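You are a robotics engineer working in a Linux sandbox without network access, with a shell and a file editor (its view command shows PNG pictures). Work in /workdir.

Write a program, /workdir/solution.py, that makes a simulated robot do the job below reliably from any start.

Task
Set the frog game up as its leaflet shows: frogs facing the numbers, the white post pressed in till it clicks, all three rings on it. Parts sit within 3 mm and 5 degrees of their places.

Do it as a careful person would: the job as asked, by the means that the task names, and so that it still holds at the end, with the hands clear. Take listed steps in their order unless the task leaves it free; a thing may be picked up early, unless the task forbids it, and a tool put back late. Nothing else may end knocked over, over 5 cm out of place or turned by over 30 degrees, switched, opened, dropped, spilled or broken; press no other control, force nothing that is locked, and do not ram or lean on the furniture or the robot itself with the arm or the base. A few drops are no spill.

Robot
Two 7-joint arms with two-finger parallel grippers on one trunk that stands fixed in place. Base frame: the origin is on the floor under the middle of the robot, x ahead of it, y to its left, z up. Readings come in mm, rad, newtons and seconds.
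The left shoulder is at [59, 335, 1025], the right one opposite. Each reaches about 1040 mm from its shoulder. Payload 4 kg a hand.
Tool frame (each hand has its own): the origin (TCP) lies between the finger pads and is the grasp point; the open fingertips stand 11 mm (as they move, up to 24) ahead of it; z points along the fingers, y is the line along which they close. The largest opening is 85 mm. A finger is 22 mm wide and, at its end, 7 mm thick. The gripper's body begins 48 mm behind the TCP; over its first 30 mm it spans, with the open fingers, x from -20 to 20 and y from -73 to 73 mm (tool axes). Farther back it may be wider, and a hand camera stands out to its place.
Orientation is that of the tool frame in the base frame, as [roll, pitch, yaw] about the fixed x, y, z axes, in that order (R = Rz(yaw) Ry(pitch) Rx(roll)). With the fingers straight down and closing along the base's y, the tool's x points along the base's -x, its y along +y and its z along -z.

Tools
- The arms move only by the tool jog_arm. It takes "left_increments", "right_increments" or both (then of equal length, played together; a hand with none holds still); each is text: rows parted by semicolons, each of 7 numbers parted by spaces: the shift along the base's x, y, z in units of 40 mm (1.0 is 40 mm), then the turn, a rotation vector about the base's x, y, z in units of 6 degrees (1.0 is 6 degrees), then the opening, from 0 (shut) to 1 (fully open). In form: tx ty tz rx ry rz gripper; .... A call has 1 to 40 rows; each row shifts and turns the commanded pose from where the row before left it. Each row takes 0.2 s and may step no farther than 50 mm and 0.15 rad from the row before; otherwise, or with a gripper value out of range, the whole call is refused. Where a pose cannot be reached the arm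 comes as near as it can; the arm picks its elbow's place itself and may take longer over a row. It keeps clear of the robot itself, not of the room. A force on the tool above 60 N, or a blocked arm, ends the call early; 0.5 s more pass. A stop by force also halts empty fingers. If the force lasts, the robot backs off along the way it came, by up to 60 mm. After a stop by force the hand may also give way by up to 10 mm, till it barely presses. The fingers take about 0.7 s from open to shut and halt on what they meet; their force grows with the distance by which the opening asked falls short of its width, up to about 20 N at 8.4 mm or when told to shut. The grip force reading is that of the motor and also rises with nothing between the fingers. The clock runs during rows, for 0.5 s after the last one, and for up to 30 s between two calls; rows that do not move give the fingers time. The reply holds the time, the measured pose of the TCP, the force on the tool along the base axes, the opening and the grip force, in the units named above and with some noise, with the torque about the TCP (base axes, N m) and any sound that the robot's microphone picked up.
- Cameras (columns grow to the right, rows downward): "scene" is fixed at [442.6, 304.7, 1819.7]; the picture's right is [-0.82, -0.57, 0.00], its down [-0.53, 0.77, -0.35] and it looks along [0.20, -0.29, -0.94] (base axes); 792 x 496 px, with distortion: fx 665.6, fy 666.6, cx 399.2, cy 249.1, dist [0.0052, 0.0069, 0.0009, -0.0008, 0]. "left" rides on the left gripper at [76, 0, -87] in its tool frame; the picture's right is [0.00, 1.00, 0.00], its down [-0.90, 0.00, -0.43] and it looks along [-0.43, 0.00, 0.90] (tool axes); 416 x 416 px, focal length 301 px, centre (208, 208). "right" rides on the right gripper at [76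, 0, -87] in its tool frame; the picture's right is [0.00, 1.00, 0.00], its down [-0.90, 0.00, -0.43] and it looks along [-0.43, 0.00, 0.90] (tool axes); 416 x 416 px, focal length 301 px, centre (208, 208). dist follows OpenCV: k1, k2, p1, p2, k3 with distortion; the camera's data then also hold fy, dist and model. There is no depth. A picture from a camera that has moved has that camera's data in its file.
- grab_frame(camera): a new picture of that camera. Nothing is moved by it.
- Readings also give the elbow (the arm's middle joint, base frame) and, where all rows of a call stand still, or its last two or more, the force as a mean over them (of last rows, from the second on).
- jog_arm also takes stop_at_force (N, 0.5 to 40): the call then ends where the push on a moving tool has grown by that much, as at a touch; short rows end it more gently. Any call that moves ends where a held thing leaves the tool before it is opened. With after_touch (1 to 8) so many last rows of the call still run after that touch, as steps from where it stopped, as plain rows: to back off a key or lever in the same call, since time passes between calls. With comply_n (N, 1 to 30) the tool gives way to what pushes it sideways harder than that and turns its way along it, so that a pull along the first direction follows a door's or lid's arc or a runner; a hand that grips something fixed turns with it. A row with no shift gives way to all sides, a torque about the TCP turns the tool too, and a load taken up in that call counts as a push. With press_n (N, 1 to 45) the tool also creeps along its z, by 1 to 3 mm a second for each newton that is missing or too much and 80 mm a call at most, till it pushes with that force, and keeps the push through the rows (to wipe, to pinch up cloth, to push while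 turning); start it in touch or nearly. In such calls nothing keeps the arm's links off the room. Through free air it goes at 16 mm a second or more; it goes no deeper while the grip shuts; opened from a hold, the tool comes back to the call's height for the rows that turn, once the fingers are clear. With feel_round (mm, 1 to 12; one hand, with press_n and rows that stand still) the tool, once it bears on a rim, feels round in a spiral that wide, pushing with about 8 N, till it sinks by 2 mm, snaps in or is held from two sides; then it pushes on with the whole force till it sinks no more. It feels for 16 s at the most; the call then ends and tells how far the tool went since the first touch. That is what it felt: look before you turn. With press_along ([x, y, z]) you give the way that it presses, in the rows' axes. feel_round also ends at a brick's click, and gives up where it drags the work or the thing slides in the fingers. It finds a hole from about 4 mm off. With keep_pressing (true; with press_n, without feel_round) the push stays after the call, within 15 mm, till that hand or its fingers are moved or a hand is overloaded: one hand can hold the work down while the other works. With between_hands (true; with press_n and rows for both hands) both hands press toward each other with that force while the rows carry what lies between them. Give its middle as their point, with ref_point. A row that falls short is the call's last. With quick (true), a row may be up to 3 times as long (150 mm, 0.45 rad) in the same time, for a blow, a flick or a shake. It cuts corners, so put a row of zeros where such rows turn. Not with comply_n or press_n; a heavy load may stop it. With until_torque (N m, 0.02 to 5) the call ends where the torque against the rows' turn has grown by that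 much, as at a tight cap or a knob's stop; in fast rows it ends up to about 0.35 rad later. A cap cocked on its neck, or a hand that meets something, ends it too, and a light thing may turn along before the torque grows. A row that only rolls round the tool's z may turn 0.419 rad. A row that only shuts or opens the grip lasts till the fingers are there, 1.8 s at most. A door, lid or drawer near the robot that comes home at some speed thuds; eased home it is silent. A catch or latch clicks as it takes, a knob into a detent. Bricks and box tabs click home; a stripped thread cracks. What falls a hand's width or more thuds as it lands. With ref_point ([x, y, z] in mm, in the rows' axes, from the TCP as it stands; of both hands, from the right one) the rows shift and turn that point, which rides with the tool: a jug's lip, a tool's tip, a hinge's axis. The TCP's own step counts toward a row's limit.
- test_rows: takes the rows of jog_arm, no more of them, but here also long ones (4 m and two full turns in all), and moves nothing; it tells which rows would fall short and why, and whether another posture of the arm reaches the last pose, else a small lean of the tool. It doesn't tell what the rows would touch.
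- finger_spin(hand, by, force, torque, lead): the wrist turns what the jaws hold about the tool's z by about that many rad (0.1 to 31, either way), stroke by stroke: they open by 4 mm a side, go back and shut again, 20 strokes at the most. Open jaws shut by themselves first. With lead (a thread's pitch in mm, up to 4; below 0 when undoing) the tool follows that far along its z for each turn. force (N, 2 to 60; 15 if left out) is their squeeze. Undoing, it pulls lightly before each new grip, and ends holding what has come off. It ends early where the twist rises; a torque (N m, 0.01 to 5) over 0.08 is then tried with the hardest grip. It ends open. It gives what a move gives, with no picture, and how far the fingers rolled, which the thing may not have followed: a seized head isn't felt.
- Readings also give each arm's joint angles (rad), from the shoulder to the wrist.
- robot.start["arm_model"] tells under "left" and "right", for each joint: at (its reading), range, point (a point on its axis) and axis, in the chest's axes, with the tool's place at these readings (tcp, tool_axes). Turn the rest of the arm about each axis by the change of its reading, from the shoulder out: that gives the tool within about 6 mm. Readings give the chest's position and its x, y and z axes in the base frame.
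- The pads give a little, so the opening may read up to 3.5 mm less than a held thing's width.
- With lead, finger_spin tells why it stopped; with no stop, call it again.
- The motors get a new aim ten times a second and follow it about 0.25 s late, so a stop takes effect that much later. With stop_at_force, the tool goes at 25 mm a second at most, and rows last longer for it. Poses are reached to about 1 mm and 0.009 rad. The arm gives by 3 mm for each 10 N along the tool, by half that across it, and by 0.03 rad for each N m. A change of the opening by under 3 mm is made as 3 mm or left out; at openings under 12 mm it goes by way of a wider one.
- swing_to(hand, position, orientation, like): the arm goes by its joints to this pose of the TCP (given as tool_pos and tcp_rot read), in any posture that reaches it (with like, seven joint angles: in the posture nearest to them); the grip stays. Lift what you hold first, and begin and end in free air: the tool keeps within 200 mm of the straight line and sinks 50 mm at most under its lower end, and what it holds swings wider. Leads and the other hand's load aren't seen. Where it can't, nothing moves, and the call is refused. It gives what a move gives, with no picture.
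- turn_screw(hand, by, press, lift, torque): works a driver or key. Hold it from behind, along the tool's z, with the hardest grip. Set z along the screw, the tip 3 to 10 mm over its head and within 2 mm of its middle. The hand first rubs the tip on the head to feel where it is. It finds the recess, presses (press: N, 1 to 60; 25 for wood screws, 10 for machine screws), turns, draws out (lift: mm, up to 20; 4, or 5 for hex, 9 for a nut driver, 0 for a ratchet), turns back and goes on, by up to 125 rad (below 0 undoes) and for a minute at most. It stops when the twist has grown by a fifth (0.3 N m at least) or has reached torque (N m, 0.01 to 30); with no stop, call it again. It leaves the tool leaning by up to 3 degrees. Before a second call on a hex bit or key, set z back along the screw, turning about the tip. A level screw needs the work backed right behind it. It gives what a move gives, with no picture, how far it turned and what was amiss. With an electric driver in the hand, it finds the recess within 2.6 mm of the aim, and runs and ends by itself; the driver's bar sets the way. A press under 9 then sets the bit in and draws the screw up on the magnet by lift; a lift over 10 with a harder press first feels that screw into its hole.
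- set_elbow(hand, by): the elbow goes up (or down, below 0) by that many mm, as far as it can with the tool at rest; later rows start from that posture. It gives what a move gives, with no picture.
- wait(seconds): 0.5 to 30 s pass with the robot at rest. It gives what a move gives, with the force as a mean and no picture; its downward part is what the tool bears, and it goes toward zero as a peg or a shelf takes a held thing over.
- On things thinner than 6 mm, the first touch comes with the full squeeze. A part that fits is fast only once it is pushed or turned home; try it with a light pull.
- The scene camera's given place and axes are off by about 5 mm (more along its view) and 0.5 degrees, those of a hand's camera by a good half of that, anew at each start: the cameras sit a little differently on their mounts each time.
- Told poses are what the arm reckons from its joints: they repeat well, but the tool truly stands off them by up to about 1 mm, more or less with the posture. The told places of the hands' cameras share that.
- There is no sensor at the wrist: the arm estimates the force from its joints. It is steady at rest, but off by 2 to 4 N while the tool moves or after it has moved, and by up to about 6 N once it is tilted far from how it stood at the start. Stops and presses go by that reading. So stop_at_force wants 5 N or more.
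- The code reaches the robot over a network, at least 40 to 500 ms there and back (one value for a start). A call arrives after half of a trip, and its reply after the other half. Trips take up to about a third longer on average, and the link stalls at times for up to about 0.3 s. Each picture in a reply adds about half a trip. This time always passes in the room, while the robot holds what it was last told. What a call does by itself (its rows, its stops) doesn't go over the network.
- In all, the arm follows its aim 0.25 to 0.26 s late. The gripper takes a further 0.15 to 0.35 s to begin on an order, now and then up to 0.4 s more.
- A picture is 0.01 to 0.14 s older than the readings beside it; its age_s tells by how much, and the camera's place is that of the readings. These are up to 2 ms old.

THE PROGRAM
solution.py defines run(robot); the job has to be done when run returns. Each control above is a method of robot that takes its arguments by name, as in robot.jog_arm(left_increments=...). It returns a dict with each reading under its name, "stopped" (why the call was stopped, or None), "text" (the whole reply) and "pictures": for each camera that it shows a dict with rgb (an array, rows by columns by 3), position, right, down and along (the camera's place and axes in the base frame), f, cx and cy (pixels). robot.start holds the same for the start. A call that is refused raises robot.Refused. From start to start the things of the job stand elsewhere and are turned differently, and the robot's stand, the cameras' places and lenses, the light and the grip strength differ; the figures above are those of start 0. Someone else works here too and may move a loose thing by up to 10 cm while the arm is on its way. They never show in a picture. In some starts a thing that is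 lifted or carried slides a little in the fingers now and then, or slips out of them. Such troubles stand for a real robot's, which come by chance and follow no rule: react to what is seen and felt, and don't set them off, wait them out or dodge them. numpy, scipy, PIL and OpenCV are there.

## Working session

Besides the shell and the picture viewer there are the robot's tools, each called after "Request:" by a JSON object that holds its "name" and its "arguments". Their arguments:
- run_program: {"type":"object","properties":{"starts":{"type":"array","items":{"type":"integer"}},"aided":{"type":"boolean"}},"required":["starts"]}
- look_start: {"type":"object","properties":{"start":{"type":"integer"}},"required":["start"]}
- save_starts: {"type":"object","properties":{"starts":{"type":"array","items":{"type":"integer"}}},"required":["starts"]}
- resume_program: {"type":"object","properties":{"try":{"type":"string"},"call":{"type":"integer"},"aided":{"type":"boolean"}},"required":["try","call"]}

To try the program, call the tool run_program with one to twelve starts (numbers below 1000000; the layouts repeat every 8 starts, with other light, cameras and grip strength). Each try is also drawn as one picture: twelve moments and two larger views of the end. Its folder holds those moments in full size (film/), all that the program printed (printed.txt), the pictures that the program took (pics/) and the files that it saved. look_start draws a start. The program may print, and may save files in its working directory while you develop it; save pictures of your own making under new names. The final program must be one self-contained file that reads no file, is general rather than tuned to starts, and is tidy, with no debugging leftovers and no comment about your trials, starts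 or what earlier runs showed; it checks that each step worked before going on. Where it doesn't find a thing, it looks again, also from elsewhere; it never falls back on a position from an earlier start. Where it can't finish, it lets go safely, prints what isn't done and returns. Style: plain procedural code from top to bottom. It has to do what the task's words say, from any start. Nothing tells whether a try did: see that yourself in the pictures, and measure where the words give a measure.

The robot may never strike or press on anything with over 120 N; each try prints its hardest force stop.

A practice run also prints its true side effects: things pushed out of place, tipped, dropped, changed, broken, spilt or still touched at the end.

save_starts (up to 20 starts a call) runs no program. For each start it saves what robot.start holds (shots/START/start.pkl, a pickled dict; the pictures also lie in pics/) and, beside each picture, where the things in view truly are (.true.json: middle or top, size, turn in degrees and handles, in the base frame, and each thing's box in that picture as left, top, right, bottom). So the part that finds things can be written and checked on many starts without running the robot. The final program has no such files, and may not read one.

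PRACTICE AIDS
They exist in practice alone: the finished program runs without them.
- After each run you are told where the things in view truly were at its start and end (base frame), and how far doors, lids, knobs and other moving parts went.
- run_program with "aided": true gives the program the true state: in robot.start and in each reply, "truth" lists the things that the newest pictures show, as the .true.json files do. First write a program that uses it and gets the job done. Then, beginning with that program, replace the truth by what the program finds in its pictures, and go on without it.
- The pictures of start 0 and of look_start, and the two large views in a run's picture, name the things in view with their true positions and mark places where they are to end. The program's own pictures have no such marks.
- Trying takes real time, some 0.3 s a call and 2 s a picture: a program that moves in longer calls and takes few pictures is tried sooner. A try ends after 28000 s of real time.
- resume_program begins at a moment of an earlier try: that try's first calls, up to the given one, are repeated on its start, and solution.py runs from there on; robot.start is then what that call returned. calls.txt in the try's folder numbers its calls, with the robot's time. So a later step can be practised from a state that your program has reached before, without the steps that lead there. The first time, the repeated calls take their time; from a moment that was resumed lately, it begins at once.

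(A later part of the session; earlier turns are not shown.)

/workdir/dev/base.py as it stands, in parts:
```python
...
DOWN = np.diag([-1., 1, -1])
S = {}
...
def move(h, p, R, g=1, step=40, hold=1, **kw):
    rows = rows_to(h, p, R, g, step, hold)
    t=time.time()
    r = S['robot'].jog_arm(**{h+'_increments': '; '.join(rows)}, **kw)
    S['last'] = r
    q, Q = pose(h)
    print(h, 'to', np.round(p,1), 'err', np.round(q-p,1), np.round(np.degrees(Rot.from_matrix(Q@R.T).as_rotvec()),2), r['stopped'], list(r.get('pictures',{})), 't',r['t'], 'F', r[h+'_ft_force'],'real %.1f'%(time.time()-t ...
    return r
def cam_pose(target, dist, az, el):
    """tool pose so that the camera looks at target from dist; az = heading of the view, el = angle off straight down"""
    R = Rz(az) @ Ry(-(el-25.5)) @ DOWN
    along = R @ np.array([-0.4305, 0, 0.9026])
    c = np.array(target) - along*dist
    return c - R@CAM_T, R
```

View /workdir/runs/003_start0/film.png

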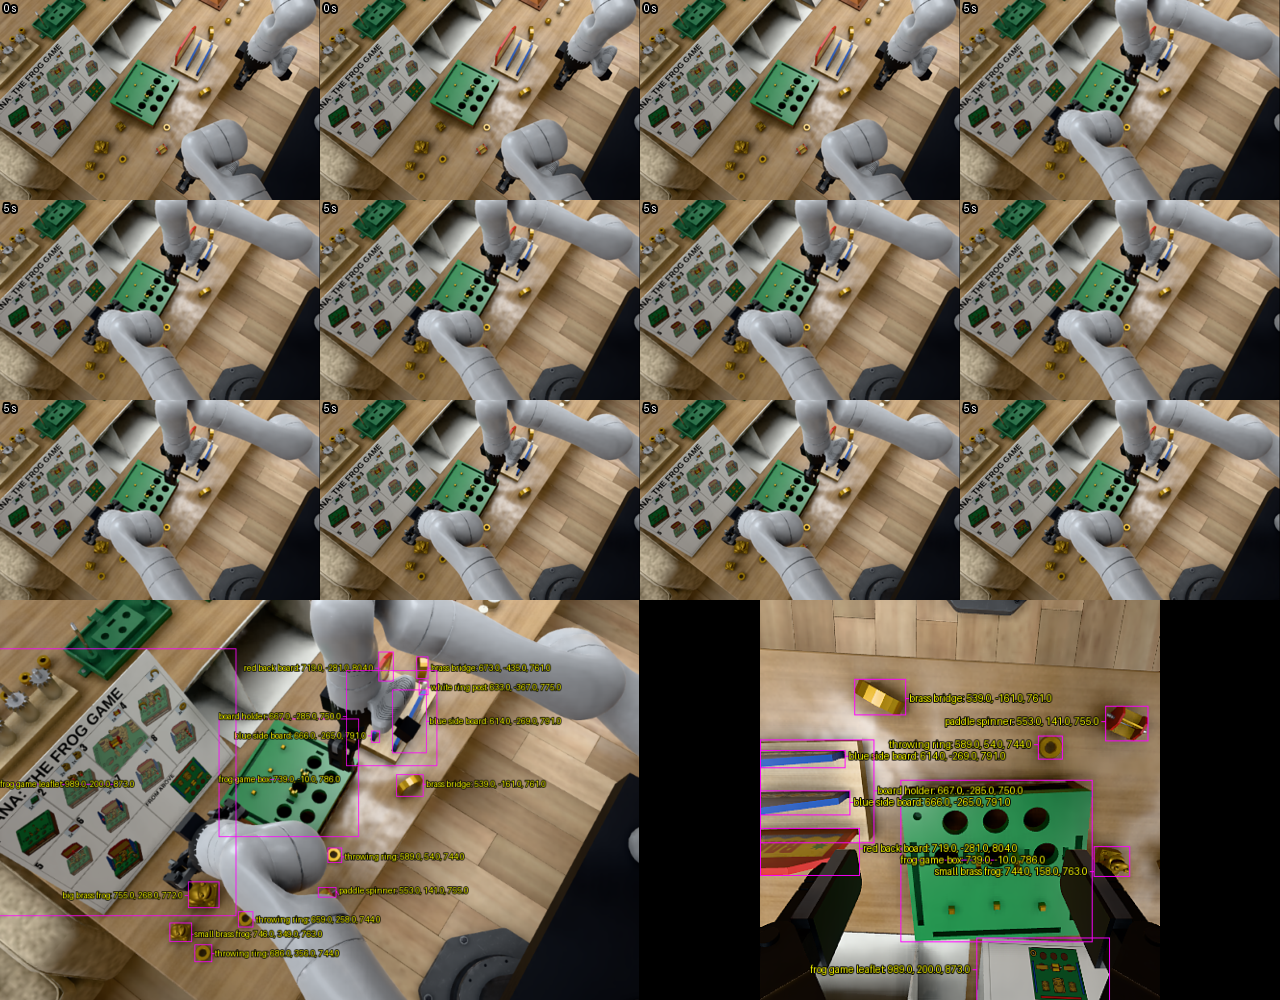

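```bash
cd /workdir; cat >> dev/base.py <<'EOF'
def grab(h, name=None):
    r = S['robot'].grab_frame(camera=h)
    p = r['pictures'][h]
    if name:
        d = dict(p); d['reading'] = {k:v for k,v in S['last'].items() if k not in ('pictures',)}
        d['truth']=r.get('truth')
        pickle.dump(d, open(name+'.pkl','wb'))
    return p
EOF
cat > dev/e1.py <<'EOF'
def run(robot):
    S['robot']=robot; S['last']=robot.start
    move('right',[450,-350,1050],DOWN)
    i=0
    move('left',*cam_pose([989,200,873],380,0,60)); grab('left','lf_all')
    # leaflet plane: leaning back
    up=np.array([0.5,0,0.866])
    for v,ys in ((75,(340,245,150,55)),(-5,(55,150,245,340)),(-85,(260,120))):
        for y in ys:
            t=np.array([989,y,873])+up*(v-15)
            move('left',*cam_pose(t,185,0,58)); grab('left','lf_%02d'%i); i+=1
    move('left',[650,200,1050],DOWN)
EOF
cat dev/base.py dev/e1.py > solution.py; python3 -c "
import json
for t in json.load(open('shots/0/pics/000_left.true.json'))['things']: print(t)
" | grep -i leaf; grep -l leaflet shots/*/pics/*.true.json | head -1 | xargs cat | tr '{' '\n' | grep leaflet
python3 -c "
from PIL import Image
Image.open('runs/003_start0/pics/002_left.png').rotate(180).resize((1248,1248),Image.LANCZOS).save('v/a.png')"
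```

```text
(no output)
```

View /workdir/v/a.png

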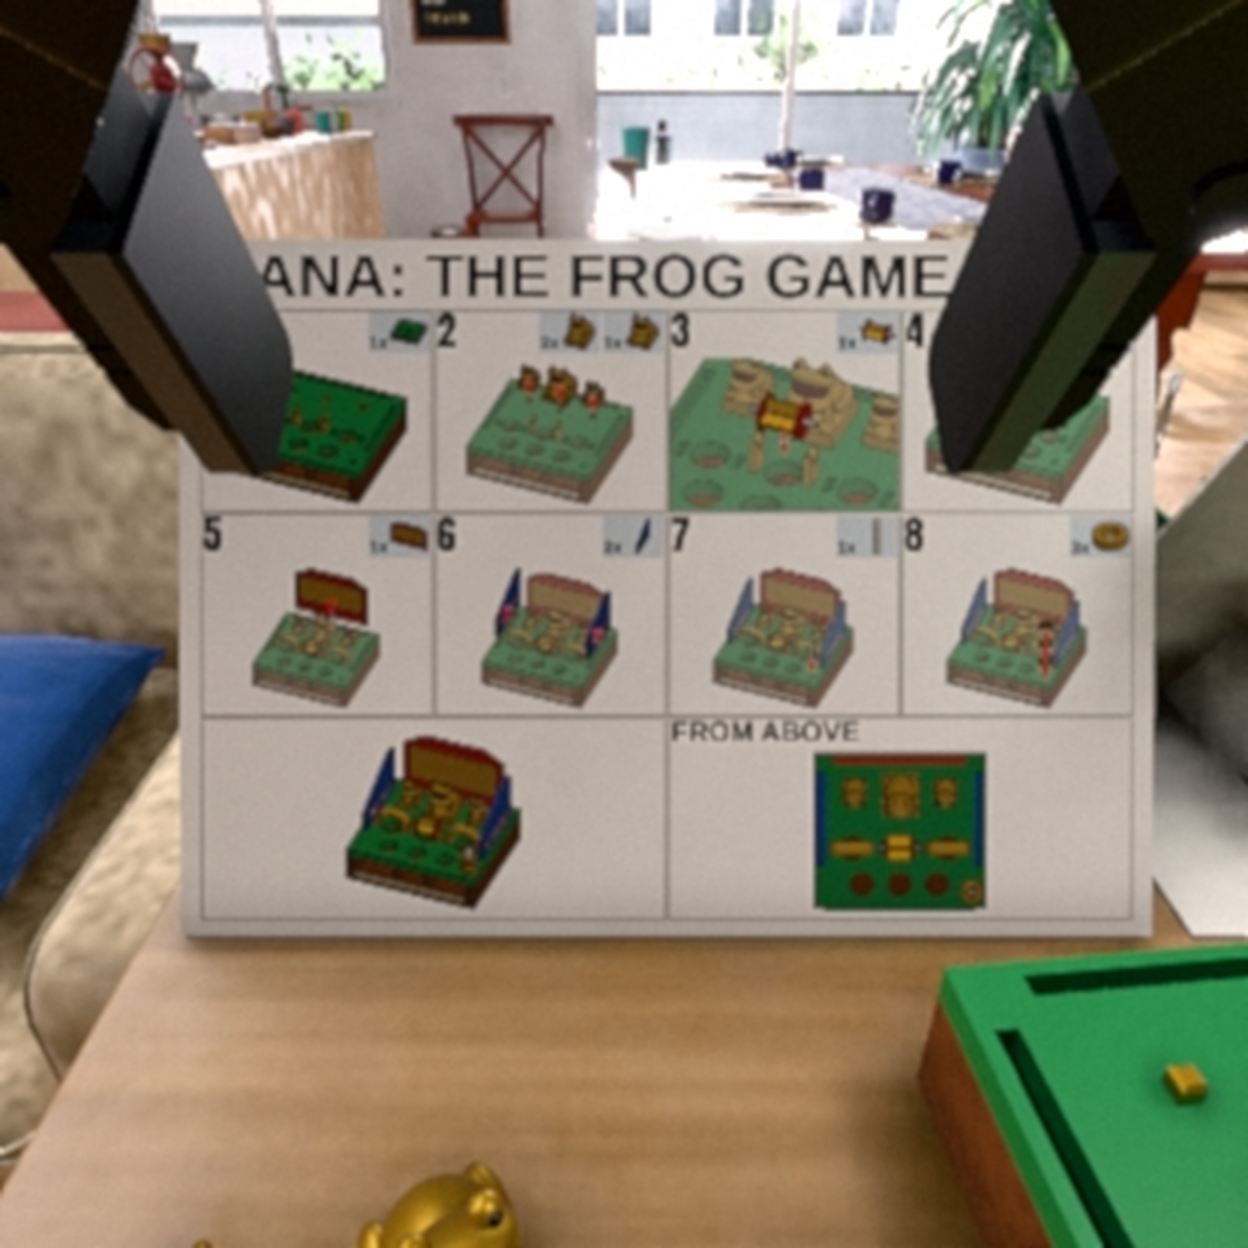

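```bash
cd /workdir; cat > dev/e1.py <<'EOF'
def run(robot):
    S['robot']=robot; S['last']=robot.start
    move('right',[450,-350,1050],DOWN)
    i=0
    move('left',*cam_pose([989,200,873],380,0,60))
    up=np.array([0.57,0,0.82])
    for v,ys,el in ((80,(356,252,148,44),55),(-20,(44,148,252,356),55),(-112,(304,96),45)):
        for y in ys:
            t=np.array([989,y,873])+up*(v+10)
            move('left',*cam_pose(t,165,0,el)); grab('left','lf_%02d'%i); i+=1
    move('left',[700,200,1000],DOWN)
    # box
    move('left',*cam_pose([739,-10,800],300,5,5)); grab('left','box_top')
    move('left',*cam_pose([700,-5,790],260,5,55)); grab('left','box_front')
    move('left',*cam_pose([715,-12,810],150,5,35)); grab('left','box_mid')
    move('left',*cam_pose([790,-5,800],170,5,25)); grab('left','box_back')
    move('left',[700,200,1000],DOWN)
    move('left',*cam_pose([755,268,775],190,31,55)); grab('left','big_front')
    move('left',*cam_pose([755,268,775],170,31,15)); grab('left','big_top')
    move('left',*cam_pose([744,158,765],160,-10,15)); grab('left','small_top')
    move('left',*cam_pose([744,158,765],170,-10,50)); grab('left','small_front')
    move('left',*cam_pose([553,141,755],150,-20,15)); grab('left','spin_top')
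    move('left',*cam_pose([553,141,755],160,-20,55)); grab('left','spin_front')
    move('left',*cam_pose([659,258,744],150,0,20)); grab('left','ring')
    move('left',[450,350,1050],DOWN)
    move('right',*cam_pose([667,-285,790],300,4,55)); grab('right','hold_front')
    move('right',*cam_pose([667,-285,790],280,4,5)); grab('right','hold_top')
    move('right',*cam_pose([633,-367,775],170,4,45)); grab('right','post')
    move('right',*cam_pose([539,-161,761],170,-26,55)); grab('right','bridge_front')
    move('right',*cam_pose([539,-161,761],160,-26,10)); grab('right','bridge_top')
EOF
cat dev/base.py dev/e1.py > solution.py
cat > dev/sheet.py <<'EOF'
import sys,pickle,numpy as np
from PIL import Image, ImageDraw
def sheet(files,out,cols=2,scale=2,crop=None,rot=True):
    ims=[]
    for f in files:
        im=Image.fromarray(pickle.load(open(f,'rb'))['rgb']) if f.endswith('pkl') else Image.open(f).convert('RGB')
        if rot: im=im.rotate(180)
        if crop: im=im.crop(crop)
        im=im.resize((int(im.width*scale),int(im.height*scale)),Image.LANCZOS)
        ImageDraw.Draw(im).text((4,4),f.split('/')[-1],fill=(255,0,255))
        ims.append(im)
    w,h=ims[0].size
    W=Image.new('RGB',(w*cols,h*((len(ims)+cols-1)//cols)))
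    for i,im in enumerate(ims): W.paste(im,((i%cols)*w,(i//cols)*h))
    W.save(out)
if __name__=='__main__':
    out,cols,scale,crop=sys.argv[1:5]
    sheet(sys.argv[5:],out,int(cols),float(scale),None if crop=='-' else tuple(map(int,crop.split(','))))
EOF
```

```text
(no output)
```

Request:
{"name": "run_program", "arguments": {"starts": [0]}}

```text
start 0: the program ran to its end; ended at 75 s after 57 calls; force stops 0; side effects: none; picture: runs/004_start0/film.png
truly, at the start (base frame, mm): frog game box middle [739.0, -10.0, 786.0], turned -85.0 degrees; red back board middle [719.0, -281.0, 804.0], turned -86.0 degrees; blue side board middle [666.0, -265.0, 791.0], turned -86.0 degrees; brass bridge middle [539.0, -161.0, 761.0], turned -116.0 degrees; blue side board middle [614.0, -269.0, 791.0], turned -86.0 degrees; brass bridge middle [673.0, -435.0, 761.0], turned -55.0 degrees; big brass frog middle [755.0, 268.0, 772.0], turned -59.0 degrees; small brass frog middle [746.0, 349.0, 763.0], turned -65.0 degrees; small brass frog middle [744.0, 158.0, 763.0], turned -100.0 degrees; paddle spinner middle [553.0, 141.0, 755.0], turned -110.0 degrees; throwing ring middle [686.0, 356.0, 744.0], turned -78.0 degrees; throwing ring middle [659.0, 258.0, 744.0], turned -94.0 degrees; throwing ring middle [589.0, 54.0, 744.0], turned -71.0 degrees; white ring post middle [633.0, -367.0, 775.0], turned -86.0 degrees; board holder middle [667.0, -285.0, 750.0], turned -86.0 degrees
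truly, at the end (base frame, mm): frog game box middle [739.0, -10.0, 786.0], turned -85.0 degrees; red back board middle [719.0, -281.0, 804.0], turned -86.0 degrees; blue side board middle [666.0, -265.0, 791.0], turned -86.0 degrees; brass bridge middle [539.0, -161.0, 761.0], turned -116.0 degrees; blue side board middle [608.0, -267.0, 791.0], turned -86.0 degrees; big brass frog middle [755.0, 268.0, 772.0], turned -59.0 degrees; small brass frog middle [746.0, 349.0, 763.0], turned -65.0 degrees; small brass frog middle [744.0, 158.0, 763.0], turned -100.0 degrees; paddle spinner middle [553.0, 141.0, 755.0], turned -110.0 degrees; throwing ring middle [686.0, 356.0, 744.0], turned -78.0 degrees; throwing ring middle [659.0, 258.0, 744.0], turned -94.0 degrees; throwing ring middle [589.0, 54.0, 744.0], turned -71.0 degrees; board holder middle [667.0, -285.0, 750.0], turned -86.0 degrees; cane mill leaflet middle [991.0, -240.0, 873.0], turned 90.0 degrees
eal 0.3
left to [957.1 356.  921.1] err [-30.3 -79.1  55.3] [-0.64 -2.82  0.89] None [] t 23.0 F [1.0, 1.1, -1.0] real 1.1
left to [914.9 304.  849.4] err [  7.5 -19.6  94.5] [ -0.9  -10.2    1.49] None [] t 25.5 F [1.8, 1.5, 0.6] real 0.8
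left to [914.9  96.  849.4] err [  3.9 167.5  83.7] [-0.67 -9.33  1.44] None [] t 27.3 F [1.8, 2.4, -1.4] real 0.6
left to [ 700  200 1000] err [-0.3  0.3  0.8] [-0.21 -0.11 -0.09] None [] t 29.9 F [2.6, 1.7, -0.2] real 0.6
left to [753.5  -8.7 990.8] err [-46.1 182.9   7.9] [  0.66 -18.2   -4.49] None [] t 31.3 F [0.1, 0.1, -1.2] real 0.5
left to [596.4 -14.1 900.8] err [-1.2  0.1  0.2] [-0.09  0.1   0.03] None [] t 34.6 F [2.7, 0.2, -1.1] real 0.8
left to [718.3 -11.7 859.6] err [0.5 0.2 0.9] [-0.12  0.32  0.  ] None [] t 36.8 F [0.6, 1.4, 1.2] real 0.6
left to [793.4  -4.7 866.4] err [-59.3  -5.2  -5.7] [ 0.49 -7.76  0.29] None [] t 38.6 F [-0.7, 1.3, -0.7] real 0.5
left to [ 700  200 1000] err [-0.9  0.3  0. ] [ 0.03 -0.17  0.09] None [] t 41.5 F [2.5, 1.8, -0.8] real 0.8
left to [715.  244.  845.7] err [1.  0.1 0.4] [-0.06 -0.05 -0.36] None [] t 43.7 F [3.5, 1.3, -1.8] real 0.6
left to [767.8 275.7 839.8] err [-8.2 -4.3  1.4] [ 2.92 -4.68  0.08] None [] t 46.6 F [0.0, 1.4, -0.6] real 0.9
left to [761.2 155.  820.2] err [ -2.7 106.8  18.4] [ 0.95 -5.54 37.55] None [] t 48.0 F [-1.3, 1.7, -1.9] real 0.6
left to [719.4 162.3 826.6] err [-0.2 -0.   0.6] [-0.05  0.22 -0.04] None [] t 51.0 F [1.9, 2.2, -2.0] real 0.8
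left to [571.8 134.1 800.5] err [-0.7  0.6 -0.1] [ 0.01 -0.08 -0.09] None [] t 53.1 F [1.3, 1.8, -1.8] real 0.6
left to [532.3 148.6 808.5] err [-0.5 -0.1 -0.3] [-0.12 -0.09  0.04] None [] t 55.8 F [2.2, 0.1, 0.8] real 0.7
left to [675.  258.  791.1] err [ 0.3 -0.7 -0.5] [-0.09  0.   -0.25] None [] t 58.6 F [0.5, 1.8, -1.9] real 0.8
left to [ 450  350 1050] err [ 0.5 -0.4 -0.2] [0.03 0.11 0.32] None [] t 61.5 F [1.0, 0.5, -0.9] real 0.8
right to [ 530.6 -294.5  923.8] err [ 0.6  0.1 -0.2] [-0.09  0.1   0.06] None [] t 63.7 F [-0.5, 2.2, -0.8] real 0.6
right to [ 683.3 -283.9  960.8] err [-15.3  -1.2  -3.8] [ 0.25 -4.8   0.13] None [] t 66.9 F [0.6, -0.6, 1.0] real 1.0
right to [ 613.5 -368.4  838.6] err [0.6 2.2 8.1] [ 1.15 -0.53  0.1 ] None [] t 69.8 F [-0.7, 4.0, 12.9] real 1.0
right to [ 511.8 -147.7  820.2] err [-1.3 -2.1 -8.5] [-0.54  0.89 -0.31] None [] t 72.5 F [-0.9, 2.2, -1.2] real 1.2
right to [ 559.  -170.7  814.4] err [ 0.3 -0.7  0.4] [ 0.07 -0.07  0.16] None [] t 75.0 F [1.4, -1.2, 1.5] real 0.8
```

```bash
cd /workdir; head -14 runs/004_start0/printed.txt; ls runs/004_start0; python3 dev/sheet.py v/a.png 4 1 - runs/004_start0/lf_*.pkl; python3 dev/sheet.py v/b.png 2 2 - runs/004_start0/box_*.pkl
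```

```text
right to [ 450 -350 1050] err [-0.1 -0.3  0. ] [ 0.09 -0.   -0.09] None [] t 2.0 F [0.9, 1.2, -0.5] real 0.7
left to [ 771.8  200.  1034.4] err [ 0.7 -0.5 -0.6] [-0.08  0.18 -0.09] None [] t 4.7 F [1.9, 1.3, -0.7] real 0.8
left to [1014.1  356.  1003.1] err [-102.   -64.6   12.5] [-0.18 -2.3  -0.14] None [] t 7.6 F [1.2, -0.2, -0.2] real 1.0
left to [1014.1  252.  1003.1] err [-100.7   38.9   11.4] [-0.18 -2.53 -0.07] None [] t 8.8 F [1.3, 0.1, 0.6] real 0.3
left to [1014.1  148.  1003.1] err [-99.7 139.2  11. ] [-0.18 -2.7  -0.13] None [] t 10.3 F [1.8, 1.2, 0.3] real 0.4
left to [1014.1   44.  1003.1] err [-98.4 234.5   9.9] [-0.08 -2.99 -0.07] None [] t 12.9 F [0.6, 0.4, -2.0] real 0.8
left to [957.1  44.  921.1] err [-39.2 211.5  82.9] [ 0.08 -3.22  0.08] None [] t 16.6 F [1.1, 2.2, -0.6] real 1.0
left to [957.1 148.  921.1] err [-38.3 103.5  78.8] [-0.03 -3.22  0.02] None [] t 17.7 F [1.5, 1.6, -0.5] real 0.4
left to [957.1 252.  921.1] err [-37.1  -0.1  73.7] [-0.03 -3.1  -0.04] None [] t 18.9 F [1.2, 1.1, -0.3] real 0.3
left to [957.1 356.  921.1] err [-30.3 -79.1  55.3] [-0.64 -2.82  0.89] None [] t 23.0 F [1.0, 1.1, -1.0] real 1.1
left to [914.9 304.  849.4] err [  7.5 -19.6  94.5] [ -0.9  -10.2    1.49] None [] t 25.5 F [1.8, 1.5, 0.6] real 0.8
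left to [914.9  96.  849.4] err [  3.9 167.5  83.7] [-0.67 -9.33  1.44] None [] t 27.3 F [1.8, 2.4, -1.4] real 0.6
left to [ 700  200 1000] err [-0.3  0.3  0.8] [-0.21 -0.11 -0.09] None [] t 29.9 F [2.6, 1.7, -0.2] real 0.6
left to [753.5  -8.7 990.8] err [-46.1 182.9   7.9] [  0.66 -18.2   -4.49] None [] t 31.3 F [0.1, 0.1, -1.2] real 0.5
big_front.pkl
big_top.pkl
box_back.pkl
box_front.pkl
box_mid.pkl
box_top.pkl
bridge_front.pkl
bridge_top.pkl
calls.txt
film
film.png
hold_front.pkl
hold_top.pkl
lf_00.pkl
lf_01.pkl
lf_02.pkl
lf_03.pkl
lf_04.pkl
lf_05.pkl
lf_06.pkl
lf_07.pkl
lf_08.pkl
lf_09.pkl
pics
post.pkl
printed.txt
ring.pkl
small_front.pkl
small_top.pkl
solution.py
spin_front.pkl
spin_top.pkl
```

View /workdir/v/a.png

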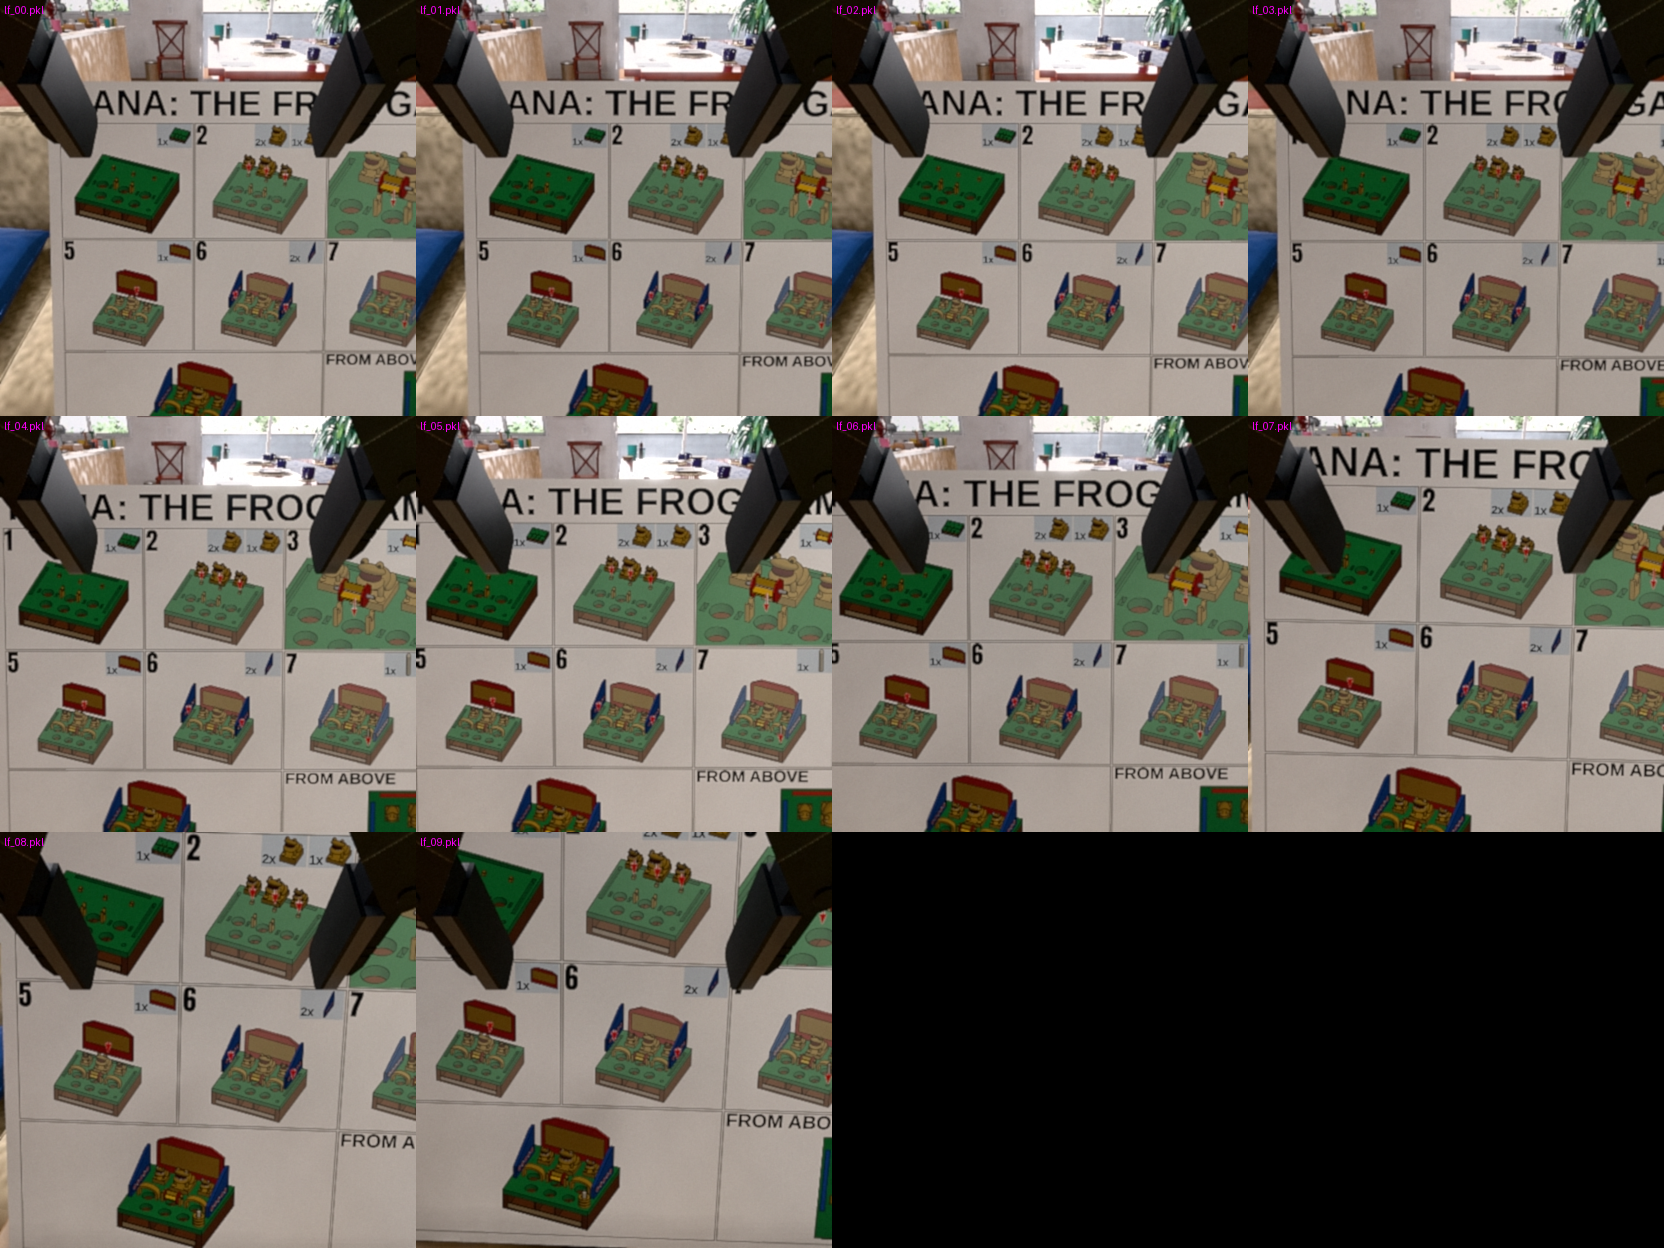

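View /workdir/v/b.png

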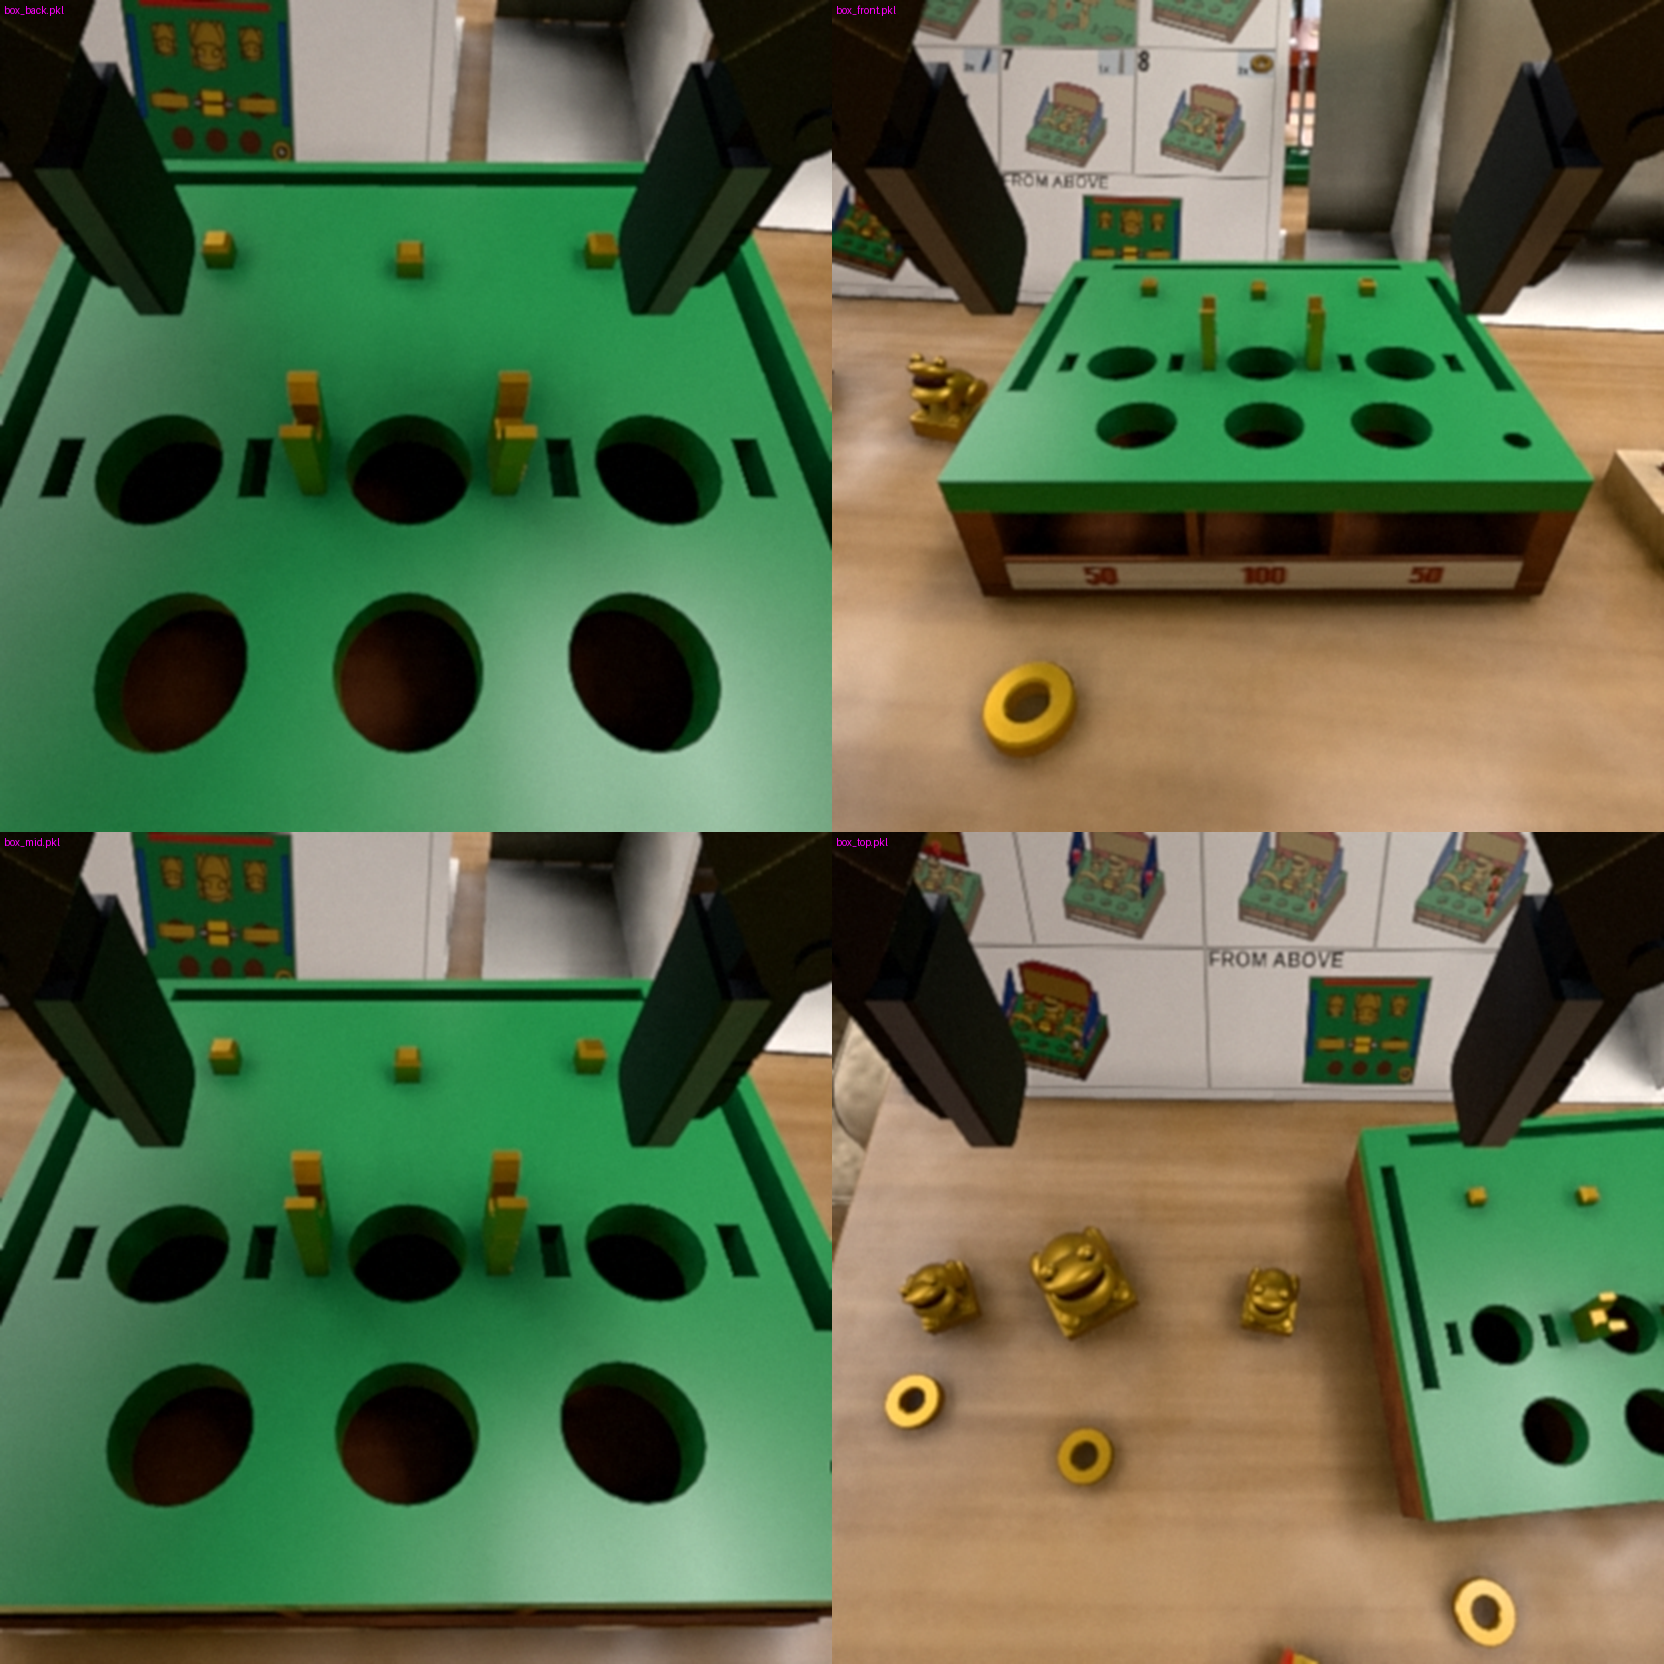

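```bash
cd /workdir; R=runs/004_start0; python3 dev/sheet.py v/a.png 3 2.6 108,108,308,308 $R/big_*.pkl $R/small_*.pkl $R/spin_*.pkl $R/ring.pkl $R/bridge_*.pkl; python3 dev/sheet.py v/b.png 2 2 - $R/hold_*.pkl $R/post.pkl $R/bridge_front.pkl
python3 dev/sheet.py v/c.png 1 5 60,150,360,416 $R/lf_08.pkl
```

```text
(no output)
```

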